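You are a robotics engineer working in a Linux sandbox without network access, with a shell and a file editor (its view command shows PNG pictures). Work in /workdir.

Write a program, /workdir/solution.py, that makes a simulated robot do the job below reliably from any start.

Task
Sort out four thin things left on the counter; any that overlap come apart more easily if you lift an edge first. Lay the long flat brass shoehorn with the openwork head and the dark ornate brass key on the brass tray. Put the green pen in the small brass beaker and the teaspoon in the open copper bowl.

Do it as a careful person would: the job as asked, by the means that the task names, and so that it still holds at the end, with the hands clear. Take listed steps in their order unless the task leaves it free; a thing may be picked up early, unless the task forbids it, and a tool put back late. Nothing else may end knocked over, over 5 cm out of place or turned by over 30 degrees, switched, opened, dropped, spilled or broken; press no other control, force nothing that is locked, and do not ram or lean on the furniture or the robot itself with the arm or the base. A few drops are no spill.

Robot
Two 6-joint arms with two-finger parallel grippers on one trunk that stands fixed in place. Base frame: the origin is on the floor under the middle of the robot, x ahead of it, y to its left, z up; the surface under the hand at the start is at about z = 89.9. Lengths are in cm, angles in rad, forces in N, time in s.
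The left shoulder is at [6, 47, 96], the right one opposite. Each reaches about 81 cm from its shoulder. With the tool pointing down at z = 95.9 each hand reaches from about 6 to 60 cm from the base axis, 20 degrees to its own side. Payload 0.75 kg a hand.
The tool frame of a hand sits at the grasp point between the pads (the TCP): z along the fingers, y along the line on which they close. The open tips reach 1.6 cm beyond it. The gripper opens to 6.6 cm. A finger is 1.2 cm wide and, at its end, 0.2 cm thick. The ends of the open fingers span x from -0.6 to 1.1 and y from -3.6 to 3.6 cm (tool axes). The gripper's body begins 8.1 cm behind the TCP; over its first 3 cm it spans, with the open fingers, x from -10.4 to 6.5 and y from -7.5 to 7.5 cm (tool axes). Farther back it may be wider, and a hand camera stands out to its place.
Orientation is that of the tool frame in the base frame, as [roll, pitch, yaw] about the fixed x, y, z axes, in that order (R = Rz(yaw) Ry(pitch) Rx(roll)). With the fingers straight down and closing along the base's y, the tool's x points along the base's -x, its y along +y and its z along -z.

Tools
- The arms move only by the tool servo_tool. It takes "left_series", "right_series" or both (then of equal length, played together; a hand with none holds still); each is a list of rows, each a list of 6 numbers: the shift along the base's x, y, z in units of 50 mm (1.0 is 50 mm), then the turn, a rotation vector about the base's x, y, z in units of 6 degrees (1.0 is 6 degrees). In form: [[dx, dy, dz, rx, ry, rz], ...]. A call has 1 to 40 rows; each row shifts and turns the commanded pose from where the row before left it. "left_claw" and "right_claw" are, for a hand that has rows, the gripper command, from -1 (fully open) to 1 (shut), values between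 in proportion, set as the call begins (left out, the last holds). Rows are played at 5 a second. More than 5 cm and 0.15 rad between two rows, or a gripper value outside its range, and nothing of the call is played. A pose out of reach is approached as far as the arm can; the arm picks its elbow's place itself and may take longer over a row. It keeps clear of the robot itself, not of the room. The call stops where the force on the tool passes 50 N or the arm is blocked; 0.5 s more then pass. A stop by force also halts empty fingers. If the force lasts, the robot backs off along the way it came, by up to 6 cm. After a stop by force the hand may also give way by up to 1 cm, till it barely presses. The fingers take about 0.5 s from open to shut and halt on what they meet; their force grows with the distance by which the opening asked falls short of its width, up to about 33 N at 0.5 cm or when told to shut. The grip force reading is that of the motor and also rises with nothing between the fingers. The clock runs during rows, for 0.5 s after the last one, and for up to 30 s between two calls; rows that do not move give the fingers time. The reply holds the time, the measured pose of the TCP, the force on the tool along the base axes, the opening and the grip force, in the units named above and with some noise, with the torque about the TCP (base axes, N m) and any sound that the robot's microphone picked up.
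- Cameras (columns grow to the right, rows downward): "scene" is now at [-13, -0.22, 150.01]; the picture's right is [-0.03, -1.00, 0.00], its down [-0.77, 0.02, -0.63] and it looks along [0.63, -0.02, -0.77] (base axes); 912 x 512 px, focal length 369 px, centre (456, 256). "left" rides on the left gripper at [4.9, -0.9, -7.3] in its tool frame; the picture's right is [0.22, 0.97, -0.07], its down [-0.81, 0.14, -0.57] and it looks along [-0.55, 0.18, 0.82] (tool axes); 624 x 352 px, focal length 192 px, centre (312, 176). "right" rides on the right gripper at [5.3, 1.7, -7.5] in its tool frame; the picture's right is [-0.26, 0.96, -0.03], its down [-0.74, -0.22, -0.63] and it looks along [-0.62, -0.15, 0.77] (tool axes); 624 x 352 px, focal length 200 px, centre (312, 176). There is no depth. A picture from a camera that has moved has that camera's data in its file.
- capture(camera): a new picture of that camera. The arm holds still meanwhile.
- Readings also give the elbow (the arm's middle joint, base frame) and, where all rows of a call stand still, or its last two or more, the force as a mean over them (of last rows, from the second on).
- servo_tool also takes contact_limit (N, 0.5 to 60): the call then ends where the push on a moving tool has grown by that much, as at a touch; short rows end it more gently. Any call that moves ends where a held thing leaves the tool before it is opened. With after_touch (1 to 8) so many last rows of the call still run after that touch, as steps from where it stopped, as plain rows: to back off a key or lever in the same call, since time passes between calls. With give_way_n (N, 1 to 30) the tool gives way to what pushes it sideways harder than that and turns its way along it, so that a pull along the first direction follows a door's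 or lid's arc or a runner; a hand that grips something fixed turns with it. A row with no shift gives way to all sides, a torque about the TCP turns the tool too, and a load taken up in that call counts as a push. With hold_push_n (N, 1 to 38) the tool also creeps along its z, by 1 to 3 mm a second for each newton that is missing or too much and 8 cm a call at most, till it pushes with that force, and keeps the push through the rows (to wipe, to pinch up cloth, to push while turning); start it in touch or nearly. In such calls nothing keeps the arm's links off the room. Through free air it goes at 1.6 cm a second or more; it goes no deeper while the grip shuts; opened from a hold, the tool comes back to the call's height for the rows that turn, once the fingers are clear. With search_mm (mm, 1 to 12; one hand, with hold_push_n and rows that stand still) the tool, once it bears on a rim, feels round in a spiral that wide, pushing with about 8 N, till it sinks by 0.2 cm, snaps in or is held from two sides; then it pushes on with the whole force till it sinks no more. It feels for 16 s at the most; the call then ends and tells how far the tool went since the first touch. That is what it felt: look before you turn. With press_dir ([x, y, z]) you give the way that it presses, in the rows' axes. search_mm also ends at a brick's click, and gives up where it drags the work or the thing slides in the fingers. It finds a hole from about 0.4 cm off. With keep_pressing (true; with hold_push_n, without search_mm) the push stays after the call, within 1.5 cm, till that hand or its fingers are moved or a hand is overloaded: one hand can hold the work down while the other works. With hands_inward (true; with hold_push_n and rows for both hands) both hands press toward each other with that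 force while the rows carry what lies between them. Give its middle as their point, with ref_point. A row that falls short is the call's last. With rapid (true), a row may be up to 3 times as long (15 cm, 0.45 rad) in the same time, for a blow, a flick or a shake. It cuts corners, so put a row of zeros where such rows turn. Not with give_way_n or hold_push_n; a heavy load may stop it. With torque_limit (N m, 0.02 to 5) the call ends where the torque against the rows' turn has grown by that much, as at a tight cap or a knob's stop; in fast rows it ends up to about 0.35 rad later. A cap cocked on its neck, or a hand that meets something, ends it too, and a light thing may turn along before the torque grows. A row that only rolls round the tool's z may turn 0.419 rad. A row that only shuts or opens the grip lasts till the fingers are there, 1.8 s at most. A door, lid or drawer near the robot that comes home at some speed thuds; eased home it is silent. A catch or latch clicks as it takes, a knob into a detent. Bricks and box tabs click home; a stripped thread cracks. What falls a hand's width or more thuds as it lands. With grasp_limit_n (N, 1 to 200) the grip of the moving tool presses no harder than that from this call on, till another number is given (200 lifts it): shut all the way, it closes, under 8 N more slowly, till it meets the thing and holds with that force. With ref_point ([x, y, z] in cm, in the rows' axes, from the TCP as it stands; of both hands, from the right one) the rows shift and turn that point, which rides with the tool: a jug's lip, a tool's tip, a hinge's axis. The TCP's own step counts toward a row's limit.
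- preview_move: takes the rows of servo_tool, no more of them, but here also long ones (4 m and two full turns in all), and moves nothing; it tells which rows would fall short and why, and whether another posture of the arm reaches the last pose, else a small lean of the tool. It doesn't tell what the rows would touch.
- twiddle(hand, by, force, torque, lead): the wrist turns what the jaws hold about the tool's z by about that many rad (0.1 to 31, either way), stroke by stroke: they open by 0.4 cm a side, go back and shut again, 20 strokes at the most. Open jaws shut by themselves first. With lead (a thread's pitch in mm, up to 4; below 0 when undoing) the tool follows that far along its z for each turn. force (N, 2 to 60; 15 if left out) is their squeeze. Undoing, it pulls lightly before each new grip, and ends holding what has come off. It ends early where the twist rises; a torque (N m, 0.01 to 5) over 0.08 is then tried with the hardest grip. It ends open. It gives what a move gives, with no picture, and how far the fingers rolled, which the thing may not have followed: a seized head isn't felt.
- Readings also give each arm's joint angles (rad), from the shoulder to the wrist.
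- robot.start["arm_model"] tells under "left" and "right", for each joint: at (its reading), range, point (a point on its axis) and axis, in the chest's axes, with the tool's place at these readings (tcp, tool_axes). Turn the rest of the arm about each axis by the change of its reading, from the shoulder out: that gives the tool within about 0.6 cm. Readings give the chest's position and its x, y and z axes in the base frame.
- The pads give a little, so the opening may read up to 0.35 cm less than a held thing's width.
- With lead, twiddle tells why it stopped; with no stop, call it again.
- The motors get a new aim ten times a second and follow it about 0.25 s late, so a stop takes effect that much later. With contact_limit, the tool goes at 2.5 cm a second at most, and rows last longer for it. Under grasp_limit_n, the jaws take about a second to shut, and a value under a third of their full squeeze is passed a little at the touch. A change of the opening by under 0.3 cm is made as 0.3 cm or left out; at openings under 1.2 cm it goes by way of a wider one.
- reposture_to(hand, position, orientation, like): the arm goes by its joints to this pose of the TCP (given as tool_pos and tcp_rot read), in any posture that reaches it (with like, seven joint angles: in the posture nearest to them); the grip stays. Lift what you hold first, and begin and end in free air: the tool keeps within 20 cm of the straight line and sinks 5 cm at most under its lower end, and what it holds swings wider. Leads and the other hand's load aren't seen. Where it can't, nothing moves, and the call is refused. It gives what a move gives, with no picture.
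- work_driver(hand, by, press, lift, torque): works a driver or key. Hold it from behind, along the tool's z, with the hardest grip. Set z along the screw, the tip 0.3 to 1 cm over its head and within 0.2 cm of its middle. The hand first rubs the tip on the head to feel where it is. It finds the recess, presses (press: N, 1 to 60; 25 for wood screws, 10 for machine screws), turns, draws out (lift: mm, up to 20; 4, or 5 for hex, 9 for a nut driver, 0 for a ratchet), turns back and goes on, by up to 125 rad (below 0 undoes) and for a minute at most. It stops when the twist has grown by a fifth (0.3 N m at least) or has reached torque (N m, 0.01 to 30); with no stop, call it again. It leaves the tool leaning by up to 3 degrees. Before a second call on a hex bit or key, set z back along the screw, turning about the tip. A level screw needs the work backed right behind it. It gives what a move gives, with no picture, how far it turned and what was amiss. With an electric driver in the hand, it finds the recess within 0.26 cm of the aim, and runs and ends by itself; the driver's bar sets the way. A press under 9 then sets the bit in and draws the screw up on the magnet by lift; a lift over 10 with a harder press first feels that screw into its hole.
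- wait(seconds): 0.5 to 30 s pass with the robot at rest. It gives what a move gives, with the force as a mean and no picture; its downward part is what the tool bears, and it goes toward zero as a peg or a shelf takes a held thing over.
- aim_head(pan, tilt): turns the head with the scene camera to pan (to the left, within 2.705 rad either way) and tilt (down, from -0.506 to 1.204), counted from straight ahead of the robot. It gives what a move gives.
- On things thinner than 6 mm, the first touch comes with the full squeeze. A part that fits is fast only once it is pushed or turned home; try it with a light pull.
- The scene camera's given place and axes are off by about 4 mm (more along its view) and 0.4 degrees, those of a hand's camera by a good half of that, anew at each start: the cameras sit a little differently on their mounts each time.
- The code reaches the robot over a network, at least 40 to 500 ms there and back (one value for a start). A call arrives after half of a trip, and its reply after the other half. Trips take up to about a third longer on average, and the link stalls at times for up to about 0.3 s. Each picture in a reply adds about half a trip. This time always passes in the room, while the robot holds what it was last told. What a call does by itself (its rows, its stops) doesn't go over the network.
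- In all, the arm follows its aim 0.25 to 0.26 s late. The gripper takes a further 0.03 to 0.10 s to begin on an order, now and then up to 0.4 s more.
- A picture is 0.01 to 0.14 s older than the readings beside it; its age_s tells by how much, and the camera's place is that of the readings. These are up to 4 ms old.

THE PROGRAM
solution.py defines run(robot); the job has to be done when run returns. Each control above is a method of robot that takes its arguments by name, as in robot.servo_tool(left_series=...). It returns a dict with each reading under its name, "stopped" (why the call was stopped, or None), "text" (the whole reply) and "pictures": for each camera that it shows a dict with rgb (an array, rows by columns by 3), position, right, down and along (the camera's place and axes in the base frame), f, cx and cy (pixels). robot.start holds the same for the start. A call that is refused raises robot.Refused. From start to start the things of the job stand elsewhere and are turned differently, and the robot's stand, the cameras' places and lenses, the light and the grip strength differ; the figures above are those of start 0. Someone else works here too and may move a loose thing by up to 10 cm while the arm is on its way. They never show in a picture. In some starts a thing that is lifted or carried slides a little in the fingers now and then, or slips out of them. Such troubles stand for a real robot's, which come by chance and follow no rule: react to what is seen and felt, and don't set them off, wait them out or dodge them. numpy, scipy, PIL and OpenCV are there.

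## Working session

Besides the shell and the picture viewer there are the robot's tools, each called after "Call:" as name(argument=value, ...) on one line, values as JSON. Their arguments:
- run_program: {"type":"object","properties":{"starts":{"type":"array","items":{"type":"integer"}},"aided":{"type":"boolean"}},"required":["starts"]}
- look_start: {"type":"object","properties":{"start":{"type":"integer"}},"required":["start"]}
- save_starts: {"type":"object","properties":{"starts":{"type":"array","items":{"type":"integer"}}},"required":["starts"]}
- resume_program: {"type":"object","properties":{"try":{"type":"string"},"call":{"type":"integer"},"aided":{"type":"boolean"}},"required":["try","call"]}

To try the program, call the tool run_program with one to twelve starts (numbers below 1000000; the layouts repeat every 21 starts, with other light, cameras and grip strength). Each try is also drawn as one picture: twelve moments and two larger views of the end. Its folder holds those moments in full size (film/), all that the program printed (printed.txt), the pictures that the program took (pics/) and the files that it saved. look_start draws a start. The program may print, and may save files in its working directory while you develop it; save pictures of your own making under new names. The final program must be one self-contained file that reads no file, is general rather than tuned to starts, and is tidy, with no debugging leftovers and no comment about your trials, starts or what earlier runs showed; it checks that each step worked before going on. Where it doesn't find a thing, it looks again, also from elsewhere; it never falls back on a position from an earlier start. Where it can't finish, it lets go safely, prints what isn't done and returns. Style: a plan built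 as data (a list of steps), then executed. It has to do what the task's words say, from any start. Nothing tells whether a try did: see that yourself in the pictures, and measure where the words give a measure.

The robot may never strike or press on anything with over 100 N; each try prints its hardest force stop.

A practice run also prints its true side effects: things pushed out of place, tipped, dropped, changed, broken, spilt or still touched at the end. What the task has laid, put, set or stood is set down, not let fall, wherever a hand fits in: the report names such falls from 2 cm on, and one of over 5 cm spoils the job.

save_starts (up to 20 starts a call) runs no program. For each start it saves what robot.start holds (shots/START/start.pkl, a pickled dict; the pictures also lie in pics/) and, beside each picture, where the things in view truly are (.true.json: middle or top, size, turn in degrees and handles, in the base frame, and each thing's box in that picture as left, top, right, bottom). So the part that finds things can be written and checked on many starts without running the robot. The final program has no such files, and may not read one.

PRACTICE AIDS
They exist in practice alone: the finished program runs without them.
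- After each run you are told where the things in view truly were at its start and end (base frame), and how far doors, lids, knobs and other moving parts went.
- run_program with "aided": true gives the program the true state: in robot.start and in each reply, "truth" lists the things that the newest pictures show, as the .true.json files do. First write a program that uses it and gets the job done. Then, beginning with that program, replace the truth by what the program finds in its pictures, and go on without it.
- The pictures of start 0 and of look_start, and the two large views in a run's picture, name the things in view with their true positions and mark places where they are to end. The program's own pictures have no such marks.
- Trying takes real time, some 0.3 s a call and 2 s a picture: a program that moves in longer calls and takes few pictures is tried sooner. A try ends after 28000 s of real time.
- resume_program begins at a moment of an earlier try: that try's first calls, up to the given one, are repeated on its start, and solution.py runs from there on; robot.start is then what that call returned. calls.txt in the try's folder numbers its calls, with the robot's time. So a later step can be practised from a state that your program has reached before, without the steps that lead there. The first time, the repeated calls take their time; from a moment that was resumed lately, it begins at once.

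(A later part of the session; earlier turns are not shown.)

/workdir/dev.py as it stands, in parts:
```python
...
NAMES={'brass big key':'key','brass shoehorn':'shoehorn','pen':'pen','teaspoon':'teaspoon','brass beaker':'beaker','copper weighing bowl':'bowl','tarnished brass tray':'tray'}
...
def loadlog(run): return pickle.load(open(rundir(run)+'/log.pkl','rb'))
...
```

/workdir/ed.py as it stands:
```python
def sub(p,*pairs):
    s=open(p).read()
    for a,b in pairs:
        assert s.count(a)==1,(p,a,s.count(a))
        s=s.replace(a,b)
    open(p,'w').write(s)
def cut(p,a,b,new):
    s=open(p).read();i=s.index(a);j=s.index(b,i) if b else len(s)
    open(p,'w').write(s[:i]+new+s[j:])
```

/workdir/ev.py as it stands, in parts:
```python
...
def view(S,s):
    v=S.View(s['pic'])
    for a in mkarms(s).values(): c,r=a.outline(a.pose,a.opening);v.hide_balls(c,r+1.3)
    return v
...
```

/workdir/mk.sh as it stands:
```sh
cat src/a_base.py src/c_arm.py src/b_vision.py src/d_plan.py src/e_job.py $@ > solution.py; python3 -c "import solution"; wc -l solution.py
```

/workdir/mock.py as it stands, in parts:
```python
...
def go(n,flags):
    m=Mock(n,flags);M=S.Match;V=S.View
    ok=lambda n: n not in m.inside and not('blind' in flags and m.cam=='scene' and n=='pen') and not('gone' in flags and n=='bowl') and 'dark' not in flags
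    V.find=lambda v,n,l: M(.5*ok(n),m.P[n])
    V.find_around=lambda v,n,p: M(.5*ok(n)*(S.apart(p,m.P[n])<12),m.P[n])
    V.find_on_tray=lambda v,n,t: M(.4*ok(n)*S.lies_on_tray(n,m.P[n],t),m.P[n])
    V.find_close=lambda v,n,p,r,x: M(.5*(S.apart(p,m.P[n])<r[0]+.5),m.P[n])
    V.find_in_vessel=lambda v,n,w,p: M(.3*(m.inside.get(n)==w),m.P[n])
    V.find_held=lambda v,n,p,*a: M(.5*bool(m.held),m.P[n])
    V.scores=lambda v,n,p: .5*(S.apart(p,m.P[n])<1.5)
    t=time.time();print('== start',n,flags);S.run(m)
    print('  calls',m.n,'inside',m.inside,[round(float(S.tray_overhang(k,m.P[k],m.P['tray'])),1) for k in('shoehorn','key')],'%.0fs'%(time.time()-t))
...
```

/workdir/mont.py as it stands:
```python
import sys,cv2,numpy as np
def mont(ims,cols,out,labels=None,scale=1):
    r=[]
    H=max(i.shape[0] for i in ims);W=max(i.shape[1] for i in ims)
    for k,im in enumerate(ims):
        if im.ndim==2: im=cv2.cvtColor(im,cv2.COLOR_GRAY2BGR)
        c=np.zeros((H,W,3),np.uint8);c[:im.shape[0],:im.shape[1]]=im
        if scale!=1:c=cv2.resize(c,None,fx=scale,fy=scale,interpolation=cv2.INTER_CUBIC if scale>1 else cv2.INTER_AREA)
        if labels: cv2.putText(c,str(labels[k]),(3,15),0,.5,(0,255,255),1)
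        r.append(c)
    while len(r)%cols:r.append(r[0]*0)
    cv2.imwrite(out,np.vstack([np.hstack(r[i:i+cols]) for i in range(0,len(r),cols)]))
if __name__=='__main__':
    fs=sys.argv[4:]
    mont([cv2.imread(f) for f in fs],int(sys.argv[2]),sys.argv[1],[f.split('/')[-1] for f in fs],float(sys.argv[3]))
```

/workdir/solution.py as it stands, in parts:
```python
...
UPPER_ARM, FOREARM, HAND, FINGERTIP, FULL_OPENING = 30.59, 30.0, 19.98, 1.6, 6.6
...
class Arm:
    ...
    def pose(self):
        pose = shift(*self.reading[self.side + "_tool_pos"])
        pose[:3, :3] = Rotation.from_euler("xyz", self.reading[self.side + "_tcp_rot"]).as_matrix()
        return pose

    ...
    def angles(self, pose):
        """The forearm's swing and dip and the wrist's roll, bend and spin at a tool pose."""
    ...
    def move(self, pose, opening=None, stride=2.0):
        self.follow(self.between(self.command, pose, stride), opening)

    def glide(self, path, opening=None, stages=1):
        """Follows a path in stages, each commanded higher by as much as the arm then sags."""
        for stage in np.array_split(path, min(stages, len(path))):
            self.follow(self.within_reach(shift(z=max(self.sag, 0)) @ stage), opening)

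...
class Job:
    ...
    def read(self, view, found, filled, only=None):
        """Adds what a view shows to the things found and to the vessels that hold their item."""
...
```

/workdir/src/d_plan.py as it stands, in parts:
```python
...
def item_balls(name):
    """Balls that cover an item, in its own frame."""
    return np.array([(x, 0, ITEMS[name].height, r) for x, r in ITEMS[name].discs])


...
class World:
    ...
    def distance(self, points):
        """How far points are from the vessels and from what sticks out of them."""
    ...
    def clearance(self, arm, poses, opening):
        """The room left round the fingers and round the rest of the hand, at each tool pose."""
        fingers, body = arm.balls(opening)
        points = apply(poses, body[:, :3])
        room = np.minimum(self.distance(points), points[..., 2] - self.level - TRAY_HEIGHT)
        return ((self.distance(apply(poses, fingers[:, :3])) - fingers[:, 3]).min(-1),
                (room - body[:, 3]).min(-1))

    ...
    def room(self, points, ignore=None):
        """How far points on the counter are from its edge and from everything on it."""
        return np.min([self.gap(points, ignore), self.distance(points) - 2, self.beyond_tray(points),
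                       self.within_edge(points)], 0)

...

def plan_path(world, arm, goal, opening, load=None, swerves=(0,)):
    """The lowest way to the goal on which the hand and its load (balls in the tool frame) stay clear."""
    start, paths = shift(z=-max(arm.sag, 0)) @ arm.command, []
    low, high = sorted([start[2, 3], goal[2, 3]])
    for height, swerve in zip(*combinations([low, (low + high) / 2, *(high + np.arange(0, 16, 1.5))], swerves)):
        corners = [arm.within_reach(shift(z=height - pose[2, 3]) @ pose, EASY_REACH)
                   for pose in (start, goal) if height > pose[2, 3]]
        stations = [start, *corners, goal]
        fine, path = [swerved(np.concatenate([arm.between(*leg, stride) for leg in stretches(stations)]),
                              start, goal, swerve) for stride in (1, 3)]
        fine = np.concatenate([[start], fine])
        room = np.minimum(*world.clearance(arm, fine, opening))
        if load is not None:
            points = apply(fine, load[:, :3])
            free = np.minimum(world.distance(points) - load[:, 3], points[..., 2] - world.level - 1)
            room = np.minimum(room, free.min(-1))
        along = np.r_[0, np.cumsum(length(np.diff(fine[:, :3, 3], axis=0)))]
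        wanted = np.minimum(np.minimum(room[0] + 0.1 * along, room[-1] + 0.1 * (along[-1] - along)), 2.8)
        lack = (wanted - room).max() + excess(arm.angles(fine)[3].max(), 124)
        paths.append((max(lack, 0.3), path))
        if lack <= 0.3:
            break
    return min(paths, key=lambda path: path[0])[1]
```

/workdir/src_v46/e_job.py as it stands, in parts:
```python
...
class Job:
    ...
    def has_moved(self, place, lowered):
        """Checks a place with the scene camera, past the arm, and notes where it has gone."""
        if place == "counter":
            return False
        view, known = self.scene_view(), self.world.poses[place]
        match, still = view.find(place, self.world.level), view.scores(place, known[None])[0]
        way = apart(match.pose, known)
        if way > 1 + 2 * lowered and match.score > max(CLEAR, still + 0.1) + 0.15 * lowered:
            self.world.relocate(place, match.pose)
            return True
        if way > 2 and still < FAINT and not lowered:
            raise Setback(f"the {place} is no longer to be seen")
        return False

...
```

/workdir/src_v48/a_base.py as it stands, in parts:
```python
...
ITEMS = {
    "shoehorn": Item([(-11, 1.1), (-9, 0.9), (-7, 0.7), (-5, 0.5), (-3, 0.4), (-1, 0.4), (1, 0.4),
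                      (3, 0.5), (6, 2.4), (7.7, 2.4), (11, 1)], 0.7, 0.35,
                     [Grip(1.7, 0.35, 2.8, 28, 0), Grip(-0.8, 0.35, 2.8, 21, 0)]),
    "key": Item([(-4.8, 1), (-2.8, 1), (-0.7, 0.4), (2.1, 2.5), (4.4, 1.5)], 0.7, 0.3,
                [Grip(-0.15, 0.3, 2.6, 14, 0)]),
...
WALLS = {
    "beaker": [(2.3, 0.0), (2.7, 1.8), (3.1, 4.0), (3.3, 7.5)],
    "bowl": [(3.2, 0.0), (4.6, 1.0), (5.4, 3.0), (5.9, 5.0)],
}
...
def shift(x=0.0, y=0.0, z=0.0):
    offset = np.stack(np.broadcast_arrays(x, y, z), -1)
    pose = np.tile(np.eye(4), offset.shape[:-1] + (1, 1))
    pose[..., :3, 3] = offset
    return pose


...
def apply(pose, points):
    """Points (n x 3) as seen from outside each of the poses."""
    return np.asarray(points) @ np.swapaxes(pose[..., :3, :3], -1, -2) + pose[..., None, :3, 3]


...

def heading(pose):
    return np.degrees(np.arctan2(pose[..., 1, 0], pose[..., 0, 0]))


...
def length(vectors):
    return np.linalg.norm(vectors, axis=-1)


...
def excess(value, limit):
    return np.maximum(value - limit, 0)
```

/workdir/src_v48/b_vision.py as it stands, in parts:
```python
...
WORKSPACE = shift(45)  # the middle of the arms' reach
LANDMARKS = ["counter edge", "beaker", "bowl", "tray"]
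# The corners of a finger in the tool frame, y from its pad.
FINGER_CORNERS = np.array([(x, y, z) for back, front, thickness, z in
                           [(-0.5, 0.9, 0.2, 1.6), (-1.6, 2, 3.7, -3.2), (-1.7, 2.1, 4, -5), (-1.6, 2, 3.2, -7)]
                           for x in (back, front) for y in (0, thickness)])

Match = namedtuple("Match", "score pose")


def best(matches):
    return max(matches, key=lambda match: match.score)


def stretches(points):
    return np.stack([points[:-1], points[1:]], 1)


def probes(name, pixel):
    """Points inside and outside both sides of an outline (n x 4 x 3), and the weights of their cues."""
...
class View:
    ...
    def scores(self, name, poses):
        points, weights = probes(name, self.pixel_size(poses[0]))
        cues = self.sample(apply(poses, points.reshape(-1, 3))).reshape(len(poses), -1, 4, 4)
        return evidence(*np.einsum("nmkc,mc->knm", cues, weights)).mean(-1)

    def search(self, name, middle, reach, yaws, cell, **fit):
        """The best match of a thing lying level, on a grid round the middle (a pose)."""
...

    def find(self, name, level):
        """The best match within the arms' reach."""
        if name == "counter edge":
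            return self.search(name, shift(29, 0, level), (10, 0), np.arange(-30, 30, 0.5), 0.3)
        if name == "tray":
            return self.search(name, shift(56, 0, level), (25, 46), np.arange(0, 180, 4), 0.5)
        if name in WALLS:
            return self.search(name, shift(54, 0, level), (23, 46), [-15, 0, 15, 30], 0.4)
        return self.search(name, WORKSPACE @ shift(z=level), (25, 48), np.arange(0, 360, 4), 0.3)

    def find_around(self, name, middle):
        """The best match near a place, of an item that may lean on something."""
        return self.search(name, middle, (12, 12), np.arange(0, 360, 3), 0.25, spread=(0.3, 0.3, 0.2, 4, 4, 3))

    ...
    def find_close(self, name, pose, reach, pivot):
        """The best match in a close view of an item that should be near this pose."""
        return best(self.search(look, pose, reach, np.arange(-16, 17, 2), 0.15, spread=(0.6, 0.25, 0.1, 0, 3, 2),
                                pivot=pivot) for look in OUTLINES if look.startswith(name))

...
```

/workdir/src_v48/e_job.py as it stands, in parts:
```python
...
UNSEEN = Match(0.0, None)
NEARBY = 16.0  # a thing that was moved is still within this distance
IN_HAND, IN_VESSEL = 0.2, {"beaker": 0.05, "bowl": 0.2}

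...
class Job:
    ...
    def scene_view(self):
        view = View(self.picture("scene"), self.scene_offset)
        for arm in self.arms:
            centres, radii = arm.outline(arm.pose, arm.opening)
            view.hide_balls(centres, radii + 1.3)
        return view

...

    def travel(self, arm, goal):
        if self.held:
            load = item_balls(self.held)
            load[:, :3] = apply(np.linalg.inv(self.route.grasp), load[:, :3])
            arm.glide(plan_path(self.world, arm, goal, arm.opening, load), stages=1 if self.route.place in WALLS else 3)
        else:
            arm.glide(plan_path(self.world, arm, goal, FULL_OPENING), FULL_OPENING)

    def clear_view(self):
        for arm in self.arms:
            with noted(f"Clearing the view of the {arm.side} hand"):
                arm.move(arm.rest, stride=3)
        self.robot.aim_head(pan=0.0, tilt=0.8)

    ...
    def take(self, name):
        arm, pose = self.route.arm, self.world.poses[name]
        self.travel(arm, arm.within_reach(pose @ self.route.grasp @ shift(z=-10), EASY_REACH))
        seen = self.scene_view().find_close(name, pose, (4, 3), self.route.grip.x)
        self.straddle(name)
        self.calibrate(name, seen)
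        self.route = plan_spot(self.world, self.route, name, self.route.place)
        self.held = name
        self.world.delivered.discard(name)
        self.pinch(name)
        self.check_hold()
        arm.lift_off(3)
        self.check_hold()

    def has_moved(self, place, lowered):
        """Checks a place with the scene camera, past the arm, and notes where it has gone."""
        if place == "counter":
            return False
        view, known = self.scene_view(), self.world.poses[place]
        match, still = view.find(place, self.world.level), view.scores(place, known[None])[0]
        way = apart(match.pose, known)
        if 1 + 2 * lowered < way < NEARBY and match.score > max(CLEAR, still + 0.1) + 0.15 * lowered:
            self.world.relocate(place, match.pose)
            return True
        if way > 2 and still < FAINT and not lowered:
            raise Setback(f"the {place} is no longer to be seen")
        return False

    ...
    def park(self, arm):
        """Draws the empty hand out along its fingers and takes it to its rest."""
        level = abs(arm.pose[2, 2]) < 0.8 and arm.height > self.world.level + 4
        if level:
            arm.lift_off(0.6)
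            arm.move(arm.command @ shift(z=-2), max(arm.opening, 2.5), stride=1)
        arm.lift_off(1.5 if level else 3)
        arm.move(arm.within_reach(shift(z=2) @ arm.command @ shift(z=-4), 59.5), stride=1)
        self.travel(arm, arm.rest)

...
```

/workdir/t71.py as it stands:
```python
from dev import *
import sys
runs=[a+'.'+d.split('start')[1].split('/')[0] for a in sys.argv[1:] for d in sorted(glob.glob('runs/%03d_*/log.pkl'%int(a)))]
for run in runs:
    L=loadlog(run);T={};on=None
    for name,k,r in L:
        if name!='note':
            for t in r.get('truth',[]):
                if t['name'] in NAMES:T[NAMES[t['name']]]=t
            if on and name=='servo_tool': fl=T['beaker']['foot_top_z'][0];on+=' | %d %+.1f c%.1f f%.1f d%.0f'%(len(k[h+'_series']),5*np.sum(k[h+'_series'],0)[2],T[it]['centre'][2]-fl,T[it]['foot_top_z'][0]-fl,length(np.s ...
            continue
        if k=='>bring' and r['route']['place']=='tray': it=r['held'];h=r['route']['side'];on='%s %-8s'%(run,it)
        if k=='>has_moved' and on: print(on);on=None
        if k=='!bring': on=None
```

```bash
cd /workdir && cat > e.py <<'EOF'
from ed import *
cut('src/d_plan.py','        room = np.minimum(*world.clearance(arm, fine','        paths.append((max(lack','''        rooms = [np.minimum(*world.clearance(arm, fine, opening))]
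        if load is not None:
            points = apply(fine, load[:, :3])
            rooms = [np.minimum(rooms[0], (world.distance(points) - load[:, 3]).min(-1)),
                     points[..., 2].min(-1) - world.level - 1]
        lack = max(lack_of_room(fine, room) for room in rooms) + excess(arm.angles(fine)[3].max(), 124)
''')
sub('src/d_plan.py',('def plan_path(','''def lack_of_room(path, room):
    """How far the room along a path falls short of what is wanted, which is less toward its ends."""
    along = np.r_[0, np.cumsum(length(np.diff(path[:, :3, 3], axis=0)))]
    wanted = np.minimum(np.minimum(room[0] + 0.1 * along, room[-1] + 0.1 * (along[-1] - along)), 2.8)
    return (wanted - room).max()


def plan_path('''))
sub('src/b_vision.py',
('''def stretches(points):
    return np.stack([points[:-1], points[1:]], 1)


''',''),
('''LANDMARKS = ["counter edge", "beaker", "bowl", "tray"]
''','''LANDMARKS = ["counter edge", "beaker", "bowl", "tray"]
NEARBY = 16.0  # a thing that was moved is still within this distance
# How a thing is searched for: round which middle, how far along x and y, at which headings and on how fine a grid.
SEARCHES = {
    "counter edge": (shift(29), (10, 0), np.arange(-30, 30, 0.5), 0.3),
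    "tray": (shift(56), (25, 46), np.arange(0, 180, 4), 0.5),
    **dict.fromkeys(WALLS, (shift(54), (23, 46), [-15, 0, 15, 30], 0.4)),
    **dict.fromkeys(ITEMS, (WORKSPACE, (25, 48), np.arange(0, 360, 4), 0.3)),
}
'''))
cut('src/b_vision.py','    def find(self','    def find_around(','''    def find(self, name, level, near=None):
        """The best match within the arms' reach, or only near a pose."""
        middle, reach, yaws, cell = SEARCHES[name]
        if near is not None:
            middle, reach = shift(*near[:2, 3]), (NEARBY, NEARBY)
        return self.search(name, middle @ shift(z=level), reach, yaws, cell)

''')
sub('src/a_base.py',('def heading(','''def stretches(points):
    return np.stack([points[:-1], points[1:]], 1)


def heading('''))
sub('src/e_job.py',
("NEARBY = 16.0  # a thing that was moved is still within this distance\n",""),
("view.find(place, self.world.level), view.scores","view.find(place, self.world.level, known), view.scores"),
("if 1 + 2 * lowered < way < NEARBY and match","if way > 1 + 2 * lowered and match"),
("""        seen = self.scene_view().find_close(name, pose, (4, 3), self.route.grip.x)
""","""        view = self.scene_view()
        unmoved = Match(view.scores(name, pose[None])[0] + 0.1, pose)
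        seen = best([unmoved, view.find_close(name, pose, (4, 3), self.route.grip.x)])
"""),
("arm.move(arm.command @ shift(z=-2), max","arm.move(shift(z=excess(2, arm.sag)) @ arm.command @ shift(z=-2), max"))
cut('src/e_job.py','    def travel(self','    def clear_view(','''    def travel(self, arm, goal):
        """Goes to a pose. An item that is to be laid flat is carried low, round the vessels rather than over them."""
        if not self.held:
            arm.glide(plan_path(self.world, arm, goal, FULL_OPENING), FULL_OPENING)
            return
        load = item_balls(self.held)
        load[:, :3] = apply(np.linalg.inv(self.route.grasp), load[:, :3])
        if self.route.place in WALLS:
            arm.glide(plan_path(self.world, arm, goal, arm.opening, load))
        else:
            arm.glide(plan_path(self.world, arm, goal, arm.opening, load, swerves=(0, -3, 3, -6, 6)), stages=3)

''')
sub('mock.py',("V.find=lambda v,n,l:","V.find=lambda v,n,l,near=None:"))
EOF
python3 e.py && sh mk.sh && awk 'length>120' solution.py; python3 t72.py 25 47 48 | head -16;  python3 mock.py 0 1 8 3,slip 5,move 7,stop 4,gone 6,blind | grep -v '^Done\|^  \['; sh mk.sh src/z_spy.py
```

```text
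1216 solution.py
25.191 shoehorn [ 4.5 -0.4  2.8  4.4 58.   0.  -6.   3.9  3.3 56.8]
25.195 shoehorn [ 4.5 -1.8  3.9  4.4 58.3  0.  -3.   4.1  3.2 58.3]
25.74 shoehorn [ 4.5 -0.8  2.9  4.4 58.   0.  -6.   3.8  3.1 57.3]
25.75 shoehorn [ 1.5 -0.4  2.5  4.  58.   0.  -3.   5.3  3.2 57.9]
25.78 shoehorn [ 4.5 -0.3  3.7  4.1 58.   0.  -3.   4.3  2.9 56.6]
25.79 shoehorn [ 4.5 -0.5  2.8  4.1 58.   0.  -6.   3.8  3.2 56.9]
25.80 shoehorn [ 3.  -0.   2.5  4.1 58.   1.5 -6.   2.6  4.  57.5]
25.81 shoehorn [ 4.5 -0.1  3.   4.4 58.   0.  -3.   3.1  3.2 56.4]
25.82 shoehorn [ 4.5 -0.3  2.8  4.7 58.   0.  -3.   3.   3.3 56.9]
47.278 shoehorn [ 4.5 -0.7  2.9  3.9 58.   0.  -6.   2.9  2.6 57.1]
47.278 key [ 1.5  0.   4.9  4.1 56.6  1.5  0.   4.9  4.1 56.6]
48.220 shoehorn [ 4.5 -0.9  2.8  4.1 58.   0.  -6.   3.7  3.4 57.2]
48.305 shoehorn [ 4.5 -1.1  2.8  4.4 58.   0.  -6.   4.1  3.  57.6]
48.306 shoehorn [ 3.  -0.   3.3  4.4 57.9  1.5 -3.   3.6  4.1 57.3]
48.309 shoehorn [ 4.5  0.   3.4  4.1 57.8  0.  -3.   4.   3.  56.1]
48.310 shoehorn [ 4.5 -1.5  2.8  4.1 58.   0.  -6.   3.4  3.1 57.9]
== start 0 []
  calls 172 inside {'pen': 'beaker', 'teaspoon': 'bowl'} [0.4, 0.0] 5s
== start 1 []
  calls 174 inside {'pen': 'beaker', 'teaspoon': 'bowl'} [0.4, 0.0] 5s
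== start 8 []
  calls 172 inside {'pen': 'beaker', 'teaspoon': 'bowl'} [0.4, 0.0] 5s
== start 3 ['slip']
The pen: it is not between the fingers
  calls 165 inside {'pen': 'beaker', 'teaspoon': 'bowl'} [0.4, 0.0] 5s
== start 5 ['move']
The key: the tray can't be reached with this grasp
  calls 336 inside {'pen': 'beaker', 'teaspoon': 'bowl'} [1.4, -1.7] 8s
== start 7 ['stop']
The shoehorn: force
The shoehorn: force
The shoehorn: force
The pen: force
  calls 237 inside {'pen': 'beaker', 'teaspoon': 'bowl'} [0.4, 0.1] 7s
== start 4 ['gone']
The teaspoon: the bowl is not to be seen
The teaspoon: the bowl is not to be seen
The teaspoon: the bowl is not to be seen
Not done: teaspoon to the bowl
  calls 167 inside {'pen': 'beaker'} [0.4, -0.0] 3s
== start 6 ['blind']
  calls 176 inside {'pen': 'beaker', 'teaspoon': 'bowl'} [0.4, 0.0] 5s
1265 solution.py
```

Call:
run_program(starts=[274,310,311,312,313,314,320,323], aided=true)

```text
start 274: the program ran to its end; ended at 345 s after 201 calls; force stops 0; side effects: none; picture: runs/049_start274/film.png
truly, at the start (base frame, cm): brass big key middle [49.1, -23.4, 89.7], turned -83.0 degrees; tarnished brass tray middle [67.7, -24.6, 90.2], turned -85.0 degrees; teaspoon middle [54.2, -9.2, 90.2], turned -83.0 degrees; copper weighing bowl middle [64.8, 2.1, 92.0], turned 83.0 degrees; brass shoehorn middle [48.2, -11.1, 89.7], turned -3.0 degrees; pen middle [34.4, 16.5, 90.0], turned -87.0 degrees; brass beaker middle [58.8, 22.2, 93.2], turned 84.0 degrees; coin middle [51.3, 64.0, 89.6], turned -83.0 degrees; gift card middle [31.7, 75.2, 89.5], turned -3.0 degrees; card reader enter key middle [53.6, 69.2, 91.9], slid to -0.0 (shut 0.0, open 0.2); coin middle [55.2, 65.0, 89.6], turned -83.0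 degrees; card reader cancel key middle [52.7, 72.3, 91.9], slid to -0.0 (shut 0.0, open 0.2)
truly, at the end (base frame, cm): brass big key middle [64.1, -29.4, 90.0], turned -170.0 degrees; tarnished brass tray middle [67.7, -24.6, 90.2], turned -85.0 degrees; teaspoon middle [64.4, 3.6, 93.1], turned -124.0 degrees; copper weighing bowl middle [64.1, 1.3, 92.0], turned 84.0 degrees; brass shoehorn middle [68.1, -25.0, 90.3], turned -146.0 degrees; pen middle [60.2, 20.5, 96.4], turned 129.0 degrees; brass beaker middle [58.8, 22.2, 93.2], turned 84.0 degrees; coin middle [51.3, 64.0, 89.6], turned -83.0 degrees; gift card middle [31.7, 75.2, 89.5], turned -3.0 degrees; card reader enter key middle [53.6, 69.2, 91.9], slid to -0.0 (shut 0.0, open 0.2); coin middle [55.2, 65.0, 89.6], turned -83.0 degrees; card reader cancel key middle [52.7, 72.3, 91.9], slid to -0.0 (shut 0.0, open 0.2); card reader five key middle [56.3, 71.6, 92.5], slid to -0.0 (shut 0.0, open 0.2)
truly, parts that move: card reader enter key slides from 0 (shut) to 2 (open) mm: -0 at the start, -0 to -0 on the way, -0 at the end; card reader cancel key slides from 0 (shut) to 2 (open) mm: -0 at the start, -0 to -0 on the way, -0 at the end; shop scale tare button slides from 0 (shut) to 2 (open) mm: -0 at the start, -0 to -0 on the way, -0 at the end; left stock cupboard door turns from 0 (shut) to 108 (open) degrees: 0 at the start, 0 to 0 on the way, 0 at the end; counter kettle bail turns from 0 (shut) to 70 (open) degrees: 0 at the start, 0 to 0 on the way, 0 at the end; left hot plate heat dial turns from 210 (shut) to 0 (open) degrees: 210 at the start, 210 to 210 on the way, 210 at the end; right stock cupboard door turns from 0 (shut) to 108 (open) degrees: 0 at the start, 0 to 0 on the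 way, 0 at the end; counter pressure cooker yoke turns from 0 (shut) to 70 (open) degrees: 0 at the start, 0 to 0 on the way, 0 at the end
The key: it is not where it was seen
Done: shoehorn to the tray
Done: key to the tray
Done: pen to the beaker
Done: teaspoon to the bowl

start 310: the program ran to its end; ended at 392 s after 230 calls; force stops 0; side effects: none; picture: runs/049_start310/film.png
truly, at the start (base frame, cm): brass big key middle [44.8, -15.1, 90.7], turned -96.0 degrees; tarnished brass tray middle [63.2, -19.2, 91.2], turned -96.0 degrees; teaspoon middle [53.0, -2.5, 91.1], turned -96.0 degrees; copper weighing bowl middle [61.5, 4.5, 92.9], turned -98.0 degrees; brass shoehorn middle [46.7, -2.9, 90.7], turned -16.0 degrees; pen middle [48.6, 19.6, 90.9], turned -1.0 degrees; brass beaker middle [62.8, 19.6, 94.2], turned -91.0 degrees
truly, at the end (base frame, cm): brass big key middle [60.1, -14.2, 91.0], turned -18.0 degrees; tarnished brass tray middle [63.2, -19.1, 91.2], turned -96.0 degrees; teaspoon middle [63.5, 6.8, 94.3], turned -141.0 degrees; copper weighing bowl middle [61.5, 4.5, 92.9], turned -98.0 degrees; brass shoehorn middle [63.7, -18.7, 91.3], turned -36.0 degrees; pen middle [63.0, 17.5, 97.6], turned 112.0 degrees; brass beaker middle [62.8, 19.5, 94.2], turned -91.0 degrees; mug middle [62.8, -58.4, 95.2], turned 104.0 degrees; steel teapot lid middle [60.2, -73.2, 101.7], turned 24.0 degrees; guarantee card middle [63.2, -36.8, 90.6], turned -6.0 degrees
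truly, parts that move: top right unit drawer slides from 0 (shut) to 475 (open) mm: 0 at the start, 0 to 0 on the way, 0 at the end; counter kettle bail turns from 0 (shut) to 70 (open) degrees: 0 at the start, 0 to 0 on the way, 0 at the end; right stock cupboard door turns from 0 (shut) to 108 (open) degrees: 0 at the start, 0 to 0 on the way, 0 at the end; left hot plate heat dial turns from 210 (shut) to 0 (open) degrees: 210 at the start, 210 to 210 on the way, 210 at the end; shop scale tare button slides from 0 (shut) to 2 (open) mm: -0 at the start, -0 to -0 on the way, -0 at the end; left stock cupboard door turns from 0 (shut) to 108 (open) degrees: 0 at the start, 0 to 0 on the way, 0 at the end; counter clamp spindle slides from 0 (shut) to 16 (open) mm: -0 at the start, -0 to -0 on the way, -0 at the end; counter pressure cooker yoke turns from 0 (shut) to 70 (open) degrees: 0 at the start, 0 to 0 on the way, 0 at the end
The key: stopped in row 5 (right hand): the held thing left the tool; the commanded pose is now the measured one
Done: shoehorn to the tray
Done: key to the tray
Done: pen to the beaker
Done: teaspoon to the bowl

start 311: the program ran to its end; ended at 360 s after 205 calls; force stops 0; side effects: none; picture: runs/049_start311/film.png
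truly, at the start (base frame, cm): brass big key middle [42.2, -21.9, 91.0], turned -87.0 degrees; tarnished brass tray middle [60.3, -22.3, 91.5], turned -92.0 degrees; teaspoon middle [48.3, -8.1, 91.5], turned -87.0 degrees; copper weighing bowl middle [57.8, 0.1, 93.3], turned -26.0 degrees; brass shoehorn middle [42.1, -9.6, 91.0], turned -7.0 degrees; pen middle [33.2, 14.1, 91.3], turned 7.0 degrees; brass beaker middle [62.8, 13.7, 94.5], turned 144.0 degrees; coin middle [50.3, 65.1, 90.9], turned -87.0 degrees; coin middle [54.2, 65.8, 90.9], turned -87.0 degrees; card reader enter key middle [52.9, 70.1, 93.2], slid to -0.0 (shut 0.0, open 0.2); gift card middle [31.6, 77.6, 90.8], turned -7.0 degrees; card reader cancel key middle [52.3, 73.4, 93.2], slid to -0.0 (shut 0.0, open 0.2)
truly, at the end (base frame, cm): brass big key middle [58.6, -17.8, 91.3], turned -26.0 degrees; tarnished brass tray middle [60.3, -22.3, 91.5], turned -92.0 degrees; teaspoon middle [59.6, 1.6, 94.4], turned -127.0 degrees; copper weighing bowl middle [57.8, 0.1, 93.3], turned -26.0 degrees; brass shoehorn middle [60.8, -22.1, 91.6], turned -32.0 degrees; pen middle [62.0, 11.9, 98.0], turned 69.0 degrees; brass beaker middle [62.8, 13.7, 94.5], turned 144.0 degrees; coin middle [50.3, 65.1, 90.9], turned -87.0 degrees; coin middle [54.2, 65.8, 90.9], turned -87.0 degrees; card reader enter key middle [52.9, 70.1, 93.2], slid to -0.0 (shut 0.0, open 0.2); gift card middle [31.6, 77.6, 90.8], turned -7.0 degrees; card reader cancel key middle [52.3, 73.4, 93.2], slid to -0.0 (shut 0.0, open 0.2); guarantee card middle [64.0, -40.3, 90.9], turned 3.0 degrees; card reader five key middle [55.8, 72.4, 93.8], slid to -0.0 (shut 0.0, open 0.2)
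truly, parts that move: card reader enter key slides from 0 (shut) to 2 (open) mm: -0 at the start, -0 to -0 on the way, -0 at the end; card reader cancel key slides from 0 (shut) to 2 (open) mm: -0 at the start, -0 to -0 on the way, -0 at the end; shop scale tare button slides from 0 (shut) to 2 (open) mm: -0 at the start, -0 to -0 on the way, -0 at the end; right stock cupboard door turns from 0 (shut) to 108 (open) degrees: 0 at the start, 0 to 0 on the way, 0 at the end; counter kettle bail turns from 0 (shut) to 70 (open) degrees: 0 at the start, 0 to 0 on the way, 0 at the end; left hot plate heat dial turns from 210 (shut) to 0 (open) degrees: 210 at the start, 210 to 210 on the way, 210 at the end; left stock cupboard door turns from 0 (shut) to 108 (open) degrees: 0 at the start, 0 to 0 on the way, 0 at the end; counter clamp spindle slides from 0 (shut) to 16 (open) mm: -0 at the start, -0 to -0 on the way, -0 at the end
The pen: it is not where it was seen
Done: shoehorn to the tray
Done: key to the tray
Done: pen to the beaker
Done: teaspoon to the bowl

start 312: the program ran to its end; ended at 343 s after 191 calls; force stops 0; side effects: none; picture: runs/049_start312/film.png
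truly, at the start (base frame, cm): brass big key middle [46.3, -26.2, 91.2], turned -84.0 degrees; tarnished brass tray middle [65.1, -26.2, 91.7], turned -84.0 degrees; teaspoon middle [51.5, -12.1, 91.7], turned -84.0 degrees; copper weighing bowl middle [61.7, -3.4, 93.5], turned 150.0 degrees; brass shoehorn middle [45.4, -14.0, 91.2], turned -4.0 degrees; pen middle [38.1, 6.6, 91.5], turned 30.0 degrees; brass beaker middle [51.2, 11.0, 94.7], turned -93.0 degrees; coin middle [49.4, 61.1, 91.1], turned -84.0 degrees; gift card middle [30.0, 72.5, 91.0], turned -4.0 degrees; card reader enter key middle [51.8, 66.2, 93.4], slid to -0.0 (shut 0.0, open 0.2); coin middle [53.3, 62.1, 91.1], turned -84.0 degrees; card reader cancel key middle [50.9, 69.4, 93.4], slid to -0.0 (shut 0.0, open 0.2); card reader five key middle [54.5, 68.7, 94.0], slid to -0.0 (shut 0.0, open 0.2); card reader middle [58.5, 69.7, 93.6], turned -76.0 degrees
truly, at the end (base frame, cm): brass big key middle [62.9, -31.2, 91.5], turned -169.0 degrees; tarnished brass tray middle [65.2, -26.3, 91.7], turned -84.0 degrees; teaspoon middle [63.8, -2.5, 94.6], turned -132.0 degrees; copper weighing bowl middle [61.7, -3.4, 93.5], turned 150.0 degrees; brass shoehorn middle [65.7, -26.8, 91.8], turned -144.0 degrees; pen middle [52.1, 9.3, 98.2], turned 110.0 degrees; brass beaker middle [51.2, 11.0, 94.7], turned -93.0 degrees; coin middle [49.4, 61.1, 91.1], turned -84.0 degrees; gift card middle [30.0, 72.5, 91.0], turned -4.0 degrees; card reader enter key middle [51.8, 66.2, 93.4], slid to -0.0 (shut 0.0, open 0.2); coin middle [53.3, 62.1, 91.1], turned -84.0 degrees; card reader cancel key middle [50.9, 69.4, 93.4], slid to -0.0 (shut 0.0, open 0.2); card reader five key middle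 [54.5, 68.7, 94.0], slid to -0.0 (shut 0.0, open 0.2); card reader middle [58.5, 69.7, 93.6], turned -76.0 degrees
truly, parts that move: card reader enter key slides from 0 (shut) to 2 (open) mm: -0 at the start, -0 to -0 on the way, -0 at the end; card reader cancel key slides from 0 (shut) to 2 (open) mm: -0 at the start, -0 to -0 on the way, -0 at the end; card reader five key slides from 0 (shut) to 2 (open) mm: -0 at the start, -0 to -0 on the way, -0 at the end; right stock cupboard door turns from 0 (shut) to 108 (open) degrees: 0 at the start, 0 to 0 on the way, 0 at the end; counter kettle bail turns from 0 (shut) to 70 (open) degrees: 0 at the start, 0 to 0 on the way, 0 at the end; left hot plate heat dial turns from 210 (shut) to 0 (open) degrees: 210 at the start, 210 to 210 on the way, 210 at the end; left stock cupboard door turns from 0 (shut) to 108 (open) degrees: 0 at the start, 0 to 0 on the way, 0 at the end; shop scale tare button slides from 0 (shut) to 2 (open) mm: -0 at the start, -0 to -0 on the way, -0 at the end
Done: shoehorn to the tray
Done: key to the tray
Done: pen to the beaker
Done: teaspoon to the bowl

start 313: the program ran to its end; ended at 392 s after 231 calls; force stops 0; side effects: none; picture: runs/049_start313/film.png
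truly, at the start (base frame, cm): brass big key middle [51.7, -30.6, 90.7], turned -84.0 degrees; tarnished brass tray middle [69.5, -29.3, 91.2], turned -92.0 degrees; teaspoon middle [57.0, -16.5, 91.2], turned -84.0 degrees; copper weighing bowl middle [66.2, -7.4, 92.9], turned -157.0 degrees; brass shoehorn middle [50.9, -18.3, 90.7], turned -4.0 degrees; pen middle [45.5, 3.8, 90.9], turned 68.0 degrees; brass beaker middle [62.8, 18.0, 94.2], turned 34.0 degrees; gift card middle [35.5, 68.2, 90.5], turned -4.0 degrees; coin middle [54.9, 56.7, 90.6], turned -84.0 degrees; card reader enter key middle [57.3, 61.9, 92.9], slid to -0.0 (shut 0.0, open 0.2); card reader cancel key middle [56.5, 65.1, 92.9], slid to -0.0 (shut 0.0, open 0.2); coin middle [58.8, 57.7, 90.6], turned -84.0 degrees; card reader five key middle [60.0, 64.3, 93.5], slid to -0.0 (shut 0.0, open 0.2)
truly, at the end (base frame, cm): brass big key middle [72.5, -34.1, 91.0], turned -25.0 degrees; tarnished brass tray middle [69.5, -29.3, 91.2], turned -92.0 degrees; teaspoon middle [68.3, -5.5, 94.3], turned -149.0 degrees; copper weighing bowl middle [66.2, -7.4, 92.9], turned -157.0 degrees; brass shoehorn middle [69.9, -28.9, 91.3], turned -32.0 degrees; pen middle [62.4, 15.8, 97.5], turned -101.0 degrees; brass beaker middle [62.8, 17.9, 94.2], turned 34.0 degrees; gift card middle [35.5, 68.2, 90.5], turned -4.0 degrees; coin middle [54.9, 56.7, 90.6], turned -84.0 degrees; card reader enter key middle [57.3, 61.9, 92.9], slid to -0.0 (shut 0.0, open 0.2); card reader cancel key middle [56.5, 65.1, 92.9], slid to -0.0 (shut 0.0, open 0.2); coin middle [58.8, 57.7, 90.6], turned -84.0 degrees; card reader five key middle [60.0, 64.3, 93.5], slid to -0.0 (shut 0.0, open 0.2)
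truly, parts that move: card reader enter key slides from 0 (shut) to 2 (open) mm: -0 at the start, -0 to -0 on the way, -0 at the end; card reader cancel key slides from 0 (shut) to 2 (open) mm: -0 at the start, -0 to -0 on the way, -0 at the end; card reader five key slides from 0 (shut) to 2 (open) mm: -0 at the start, -0 to -0 on the way, -0 at the end; right stock cupboard door turns from 0 (shut) to 108 (open) degrees: 0 at the start, 0 to 0 on the way, 0 at the end; counter kettle bail turns from 0 (shut) to 70 (open) degrees: 0 at the start, 0 to 0 on the way, 0 at the end; left hot plate heat dial turns from 210 (shut) to 0 (open) degrees: 210 at the start, 210 to 210 on the way, 210 at the end; shop scale tare button slides from 0 (shut) to 2 (open) mm: -0 at the start, -0 to -0 on the way, -0 at the end; left stock cupboard door turns from 0 (shut) to 108 (open) degrees: 0 at the start, 0 to 0 on the way, 0 at the end
The pen: it lies out of reach for this grasp
The pen: stopped in row 12 (left hand): the held thing left the tool; the commanded pose is now the measured one
Done: shoehorn to the tray
Done: key to the tray
Done: pen to the beaker
Done: teaspoon to the bowl

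start 314: the program ran to its end; ended at 328 s after 201 calls; force stops 0; side effects: none; picture: runs/049_start314/film.png
truly, at the start (base frame, cm): brass big key middle [42.3, -22.7, 90.4], turned -86.0 degrees; tarnished brass tray middle [61.1, -23.4, 90.9], turned -86.0 degrees; teaspoon middle [48.1, -8.8, 90.9], turned -86.0 degrees; copper weighing bowl middle [56.9, -1.3, 92.7], turned 174.0 degrees; brass shoehorn middle [41.9, -10.4, 90.5], turned -6.0 degrees; pen middle [29.3, 19.0, 90.7], turned -136.0 degrees; brass beaker middle [62.4, 16.9, 93.9], turned 15.0 degrees
truly, at the end (base frame, cm): brass big key middle [57.9, -19.3, 90.7], turned -16.0 degrees; tarnished brass tray middle [61.3, -23.6, 90.9], turned -86.0 degrees; teaspoon middle [57.7, 0.5, 93.8], turned -111.0 degrees; copper weighing bowl middle [56.9, -1.3, 92.7], turned 174.0 degrees; brass shoehorn middle [61.7, -23.1, 91.0], turned -26.0 degrees; pen middle [61.8, 19.0, 97.2], turned -73.0 degrees; brass beaker middle [62.4, 16.9, 93.9], turned 15.0 degrees; coin middle [48.9, 64.4, 90.3], turned -86.0 degrees; card reader enter key middle [51.5, 69.5, 92.7], slid to -0.0 (shut 0.0, open 0.2); coin middle [52.8, 65.2, 90.3], turned -86.0 degrees; gift card middle [29.9, 76.6, 90.2], turned -6.0 degrees; card reader cancel key middle [50.8, 72.7, 92.7], slid to -0.0 (shut 0.0, open 0.2); card reader five key middle [54.3, 71.8, 93.3], slid to -0.0 (shut 0.0, open 0.2); guarantee card middle [64.3, -40.7, 90.3], turned 4.0 degrees
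truly, parts that move: shop scale tare button slides from 0 (shut) to 2 (open) mm: -0 at the start, -0 to -0 on the way, -0 at the end; card reader enter key slides from 0 (shut) to 2 (open) mm: -0 at the start, -0 to -0 on the way, -0 at the end; card reader cancel key slides from 0 (shut) to 2 (open) mm: -0 at the start, -0 to -0 on the way, -0 at the end; left stock cupboard door turns from 0 (shut) to 108 (open) degrees: 0 at the start, 0 to 0 on the way, 0 at the end; card reader five key slides from 0 (shut) to 2 (open) mm: -0 at the start, -0 to -0 on the way, -0 at the end; counter kettle bail turns from 0 (shut) to 70 (open) degrees: 0 at the start, 0 to 0 on the way, 0 at the end; left hot plate heat dial turns from 210 (shut) to 0 (open) degrees: 210 at the start, 210 to 210 on the way, 210 at the end; counter clamp spindle slides from 0 (shut) to 16 (open) mm: -0 at the start, -0 to -0 on the way, -0 at the end
Done: shoehorn to the tray
Done: key to the tray
Done: pen to the beaker
Done: teaspoon to the bowl

start 320: the program ran to its end; ended at 445 s after 272 calls; force stops 0; side effects: none; picture: runs/049_start320/film.png
truly, at the start (base frame, cm): brass big key middle [46.0, -18.8, 91.2], turned -86.0 degrees; tarnished brass tray middle [64.8, -19.4, 91.7], turned -86.0 degrees; teaspoon middle [51.7, -4.9, 91.6], turned -86.0 degrees; copper weighing bowl middle [59.7, 1.1, 93.4], turned -80.0 degrees; brass shoehorn middle [45.6, -6.5, 91.2], turned -6.0 degrees; pen middle [40.7, 9.4, 91.4], turned 53.0 degrees; brass beaker middle [62.7, 13.2, 94.7], turned -13.0 degrees
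truly, at the end (base frame, cm): brass big key middle [60.8, -15.5, 91.5], turned -167.0 degrees; tarnished brass tray middle [64.8, -19.4, 91.7], turned -86.0 degrees; teaspoon middle [69.9, -0.3, 94.5], turned 129.0 degrees; copper weighing bowl middle [68.6, 1.3, 93.4], turned -79.0 degrees; brass shoehorn middle [65.1, -19.4, 91.7], turned -26.0 degrees; pen middle [64.0, 11.5, 97.9], turned 123.0 degrees; brass beaker middle [62.7, 13.2, 94.7], turned -13.0 degrees; coin middle [52.2, 68.4, 91.0], turned 94.0 degrees; gift card middle [33.2, 80.5, 91.0], turned -6.0 degrees; coin middle [56.1, 69.2, 91.0], turned 94.0 degrees; card reader enter key middle [54.7, 73.4, 93.4], slid to -0.0 (shut 0.0, open 0.2); card reader cancel key middle [54.0, 76.6, 93.4], slid to -0.0 (shut 0.0, open 0.2)
truly, parts that move: card reader enter key slides from 0 (shut) to 2 (open) mm: -0 at the start, -0 to -0 on the way, -0 at the end; card reader cancel key slides from 0 (shut) to 2 (open) mm: -0 at the start, -0 to -0 on the way, -0 at the end; card reader five key slides from 0 (shut) to 2 (open) mm: -0 at the start, -0 to -0 on the way, -0 at the end; right stock cupboard door turns from 0 (shut) to 108 (open) degrees: 0 at the start, 0 to 0 on the way, 0 at the end; counter kettle bail turns from 0 (shut) to 70 (open) degrees: 0 at the start, 0 to 0 on the way, 0 at the end; left hot plate heat dial turns from 210 (shut) to 0 (open) degrees: 210 at the start, 210 to 210 on the way, 210 at the end; counter pressure cooker yoke turns from 0 (shut) to 70 (open) degrees: 0 at the start, 0 to 0 on the way, 0 at the end; counter clamp spindle slides from 0 (shut) to 16 (open) mm: -0 at the start, -0 to -0 on the way, -0 at the end
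The teaspoon: the bowl is no longer to be seen
Done: shoehorn to the tray
Done: key to the tray
Done: pen to the beaker
Done: teaspoon to the bowl

start 323: the program ran to its end; ended at 337 s after 192 calls; force stops 0; side effects: none; picture: runs/049_start323/film.png
truly, at the start (base frame, cm): brass big key middle [48.7, -27.6, 90.7], turned -83.0 degrees; tarnished brass tray middle [67.5, -27.5, 91.2], turned -83.0 degrees; teaspoon middle [53.9, -13.5, 91.1], turned -83.0 degrees; copper weighing bowl middle [60.2, -4.5, 92.9], turned -86.0 degrees; brass shoehorn middle [47.8, -15.3, 90.7], turned -3.0 degrees; pen middle [33.5, -6.0, 90.9], turned 84.0 degrees; brass beaker middle [66.3, 6.1, 94.2], turned 121.0 degrees; gift card middle [31.9, 71.1, 90.5], turned -3.0 degrees; coin middle [51.4, 59.7, 90.5], turned -83.0 degrees; card reader enter key middle [53.7, 64.9, 92.9], slid to -0.0 (shut 0.0, open 0.2); coin middle [55.3, 60.7, 90.5], turned -83.0 degrees; card reader cancel key middle [52.9, 68.1, 92.9], slid to -0.0 (shut 0.0, open 0.2); card reader five key middle [56.4, 67.3, 93.5], slid to -0.0 (shut 0.0, open 0.2)
truly, at the end (base frame, cm): brass big key middle [63.2, -23.4, 91.0], turned -6.0 degrees; tarnished brass tray middle [67.3, -27.5, 91.2], turned -83.0 degrees; teaspoon middle [62.0, -2.8, 94.2], turned -132.0 degrees; copper weighing bowl middle [60.2, -4.6, 92.9], turned -87.0 degrees; brass shoehorn middle [67.6, -27.0, 91.2], turned -23.0 degrees; pen middle [66.5, 4.0, 97.6], turned -95.0 degrees; brass beaker middle [66.4, 6.1, 94.2], turned 121.0 degrees; gift card middle [31.9, 71.1, 90.5], turned -3.0 degrees; coin middle [51.4, 59.7, 90.5], turned -83.0 degrees; coin middle [55.3, 60.7, 90.5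], turned -83.0 degrees; card reader middle [60.4, 68.4, 93.1], turned -75.0 degrees
truly, parts that move: card reader enter key slides from 0 (shut) to 2 (open) mm: -0 at the start, -0 to -0 on the way, -0 at the end; card reader cancel key slides from 0 (shut) to 2 (open) mm: -0 at the start, -0 to -0 on the way, -0 at the end; card reader five key slides from 0 (shut) to 2 (open) mm: -0 at the start, -0 to -0 on the way, -0 at the end; right stock cupboard door turns from 0 (shut) to 108 (open) degrees: 0 at the start, 0 to 0 on the way, 0 at the end; counter kettle bail turns from 0 (shut) to 70 (open) degrees: 0 at the start, 0 to 0 on the way, 0 at the end; left hot plate heat dial turns from 210 (shut) to 0 (open) degrees: 210 at the start, 210 to 210 on the way, 210 at the end; counter clamp spindle slides from 0 (shut) to 16 (open) mm: -0 at the start, -0 to -0 on the way, -0 at the end; counter pressure cooker yoke turns from 0 (shut) to 70 (open) degrees: 0 at the start, 0 to 0 on the way, 0 at the end
Done: shoehorn to the tray
Done: key to the tray
Done: pen to the beaker
Done: teaspoon to the bowl
```

```bash
cd /workdir && python3 t71.py 49; python3 t70.py 49; python3 - <<'EOF'
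from dev import *
L=loadlog('49.320');b=None
for name,k,r in L:
    if name=='note': continue
    for t in r.get('truth',[]):
        if NAMES.get(t['name'])=='bowl':
            if b and length(np.subtract(t['centre'],b[0]))>.3: print(b,'->',t['centre'],r['time'],r['right_tool_pos'],r['left_tool_pos'])
            b=(t['centre'],r['time'],r['right_tool_pos'])
EOF
python3 rep.py 49.313 | grep pen | cut -c1-250; sh mk.sh; cp solution.py solution_v50.py; rm -rf src_v50; cp -r src src_v50; awk 'length>120' solution.py; python3 -m pyflakes solution.py 2>&1 | head
```

```text
49.274 shoehorn | 11 +2.7 c6.4 f4.3 d17 | 11 -0.3 c8.1 f4.8 d9 | 11 -3.2 c4.9 f2.6 d1 | 3 +0.1 c4.9 f2.6 d1
49.274 key      | 8 +0.6 c5.4 f4.0 d16 | 7 -1.1 c4.2 f2.7 d11 | 7 +0.2 c4.2 f2.8 d7 | 3 +0.3 c4.4 f3.1 d6
49.310 shoehorn | 4 +0.8 c4.8 f4.0 d18 | 4 -0.7 c5.5 f4.7 d11 | 4 -1.4 c4.2 f3.0 d0 | 3 -0.1 c4.1 f2.8 d0
49.310 key      | 9 +0.9 c5.8 f4.9 d14 | 8 -1.1 c4.6 f3.2 d10 | 8 +0.2 c4.8 f3.1 d6 | 2 +0.0 c4.8 f3.1 d6
49.311 shoehorn | 4 +0.4 c3.7 f3.0 d14 | 4 +0.1 c4.8 f3.8 d6 | 3 -0.9 c3.7 f2.4 d1 | 2 +0.1 c3.9 f2.6 d1
49.311 key      | 6 +1.3 c5.5 f4.2 d13 | 6 -0.9 c4.4 f2.7 d8 | 5 +0.1 c4.5 f2.5 d5 | 2 +0.1 c4.5 f2.5 d5
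49.312 shoehorn | 12 +2.8 c6.2 f5.0 d15 | 11 -0.1 c7.5 f5.8 d6 | 11 -2.9 c4.9 f2.7 d1 | 2 -0.4 c4.5 f2.3 d1
49.312 key      | 6 +0.7 c5.3 f4.4 d14 | 6 -1.3 c4.0 f3.2 d9 | 6 +0.2 c4.1 f2.6 d6 | 2 +0.1 c4.2 f2.7 d6
49.313 shoehorn | 4 +0.5 c4.3 f3.0 d14 | 4 -0.2 c5.2 f3.4 d5 | 3 -0.7 c4.6 f2.8 d1 | 2 +0.1 c4.7 f2.9 d1
49.313 key      | 7 +1.4 c6.0 f4.7 d11 | 6 -1.2 c4.7 f2.9 d5 | 6 +0.0 c4.6 f2.5 d6 | 3 +0.2 c4.8 f2.8 d6
49.314 shoehorn | 4 +0.6 c4.4 f3.6 d18 | 4 -0.4 c5.1 f4.4 d10 | 4 -1.1 c3.9 f2.8 d1 | 3 +0.0 c4.0 f2.9 d1
49.314 key      | 7 +0.8 c4.9 f4.0 d15 | 7 -0.7 c4.1 f2.8 d10 | 7 +0.2 c4.3 f3.1 d6 | 3 -0.0 c4.2 f2.9 d6
49.320 shoehorn | 4 +0.6 c4.3 f3.3 d16 | 4 +0.1 c5.9 f4.5 d8 | 3 -1.2 c4.6 f2.8 d1 | 2 +0.1 c4.6 f2.9 d0
49.320 key      | 7 +0.5 c5.5 f4.2 d13 | 6 -1.2 c4.4 f3.1 d9 | 6 +0.5 c4.9 f2.9 d6 | 2 +0.1 c5.1 f3.1 d6
49.323 shoehorn | 4 +0.4 c3.7 f2.7 d15 | 4 +0.4 c5.6 f4.2 d7 | 3 -1.3 c4.1 f2.3 d1 | 3 +0.1 c4.1 f2.2 d1
49.323 key      | 7 +0.8 c5.6 f4.2 d14 | 7 -1.3 c4.1 f2.5 d9 | 6 +0.2 c4.0 f2.7 d6 | 3 +0.3 c4.3 f3.0 d6
49.274 bowl r c8 tz -0.39 dz [ 0.1 -0.3  0.3  0.2 -0.4] cmd [0.  1.1 0.9 0.6 0.7] moved [1.  1.1 1.1 1.1 1.1 1.1]
49.311 bowl r c2 tz -0.58 dz [-0.  -0.1  0.1 -0.  -0. ] cmd [0.  1.  0.7 0.6 0.6] moved [0. 0. 0. 0. 0. 0.]
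49.312 bowl r c2 tz -0.57 dz [-0.2 -0.   0.  -0.1  0. ] cmd [0.  0.7 0.6 0.6 0.6] moved [0. 0. 0. 0. 0. 0.]
49.313 bowl r c3 tz -0.57 dz [-0.1 -0.2  0.1  0.1  0.1] cmd [0.  0.6 0.8 0.7 0.6] moved [0. 0. 0. 0. 0. 0.]
49.320 bowl r c14 tz -0.42 dz [-0.1  0.   0.1 -0.  -0. ] cmd [0.  0.6 0.6 0.5 0.5] moved [0.1 0.1 0.1 0.1 0.1 0.1]
   pen l>beaker c3.2 g2.6 l-14 c4 s+1| 0.61 0.68 0.17 0.64 !!!take t182 it lies out of reach for this grasp 
   pen l>beaker c3.7 g2.6 l-13 c12 s+1| 0.60 0.68 0.67 0.67 0.64 e[ 0.1 -0.   0.4] w0.89 off[-1.   0.4] !!!bring t231 the held thing left the tool; the 
   pen l>beaker c2.9 g2.9 l-13 c5 s+1| 0.60 0.68 0.68 0.68 0.67 e[-0.3  0.1  0.5] w0.85 off[-0.9  0.2] pen[ 0.  -1.3 -0.7] H0.35 H0.38 pen[ 0.1 -0.5 -0.2] m0.69/0.1 m0.59/0.1 down dz0.1 sag-0.7 w0.85 err[-0.2 -0.3 -0.3] 
1216 solution.py
python3.13: No module named pyflakesTraceback (most recent call last):
  File "<stdin>", line 8, in <module>
KeyError: 'time'
```

```bash
cd /workdir && python3 - <<'EOF'
from dev import *
L=loadlog('49.320');b=None
for name,k,r in L:
    if name=='note': continue
    if 'time' in r: q=r
    for t in r.get('truth',[]):
        if NAMES.get(t['name'])=='bowl':
            if b and length(np.subtract(t['centre'],b[0]))>.3: print(b,'->',t['centre'],q['time'],q['right_tool_pos'],q['left_tool_pos'])
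            b=(t['centre'],q['time'],q['right_tool_pos'])
EOF
python3 - <<'EOF'
import ast,re
s=open('/workdir/solution.py').read();t=ast.parse(s)
names=[n.name for n in ast.walk(t) if isinstance(n,(ast.FunctionDef,ast.ClassDef))]+[x.id for n in t.body if isinstance(n,ast.Assign) for x in ast.walk(n.targets[0]) if isinstance(x,ast.Name)]
print('unused',[n for n in names if len(re.findall(r'\b'+n+r'\b',s))<2]); print(re.findall(r'open\(|truth|pickle|imwrite',s))
EOF
cmp solution.py solution_v50.py
```

```text
([59.7, 1.1, 93.4], 258.3, [48.11, -8.43, 102.37]) -> [68.7, 1.3, 93.4] 261.4 [51.43, -6.93, 95.73] [30.17, 47.27, 116.11]
unused ['run']
[]
```

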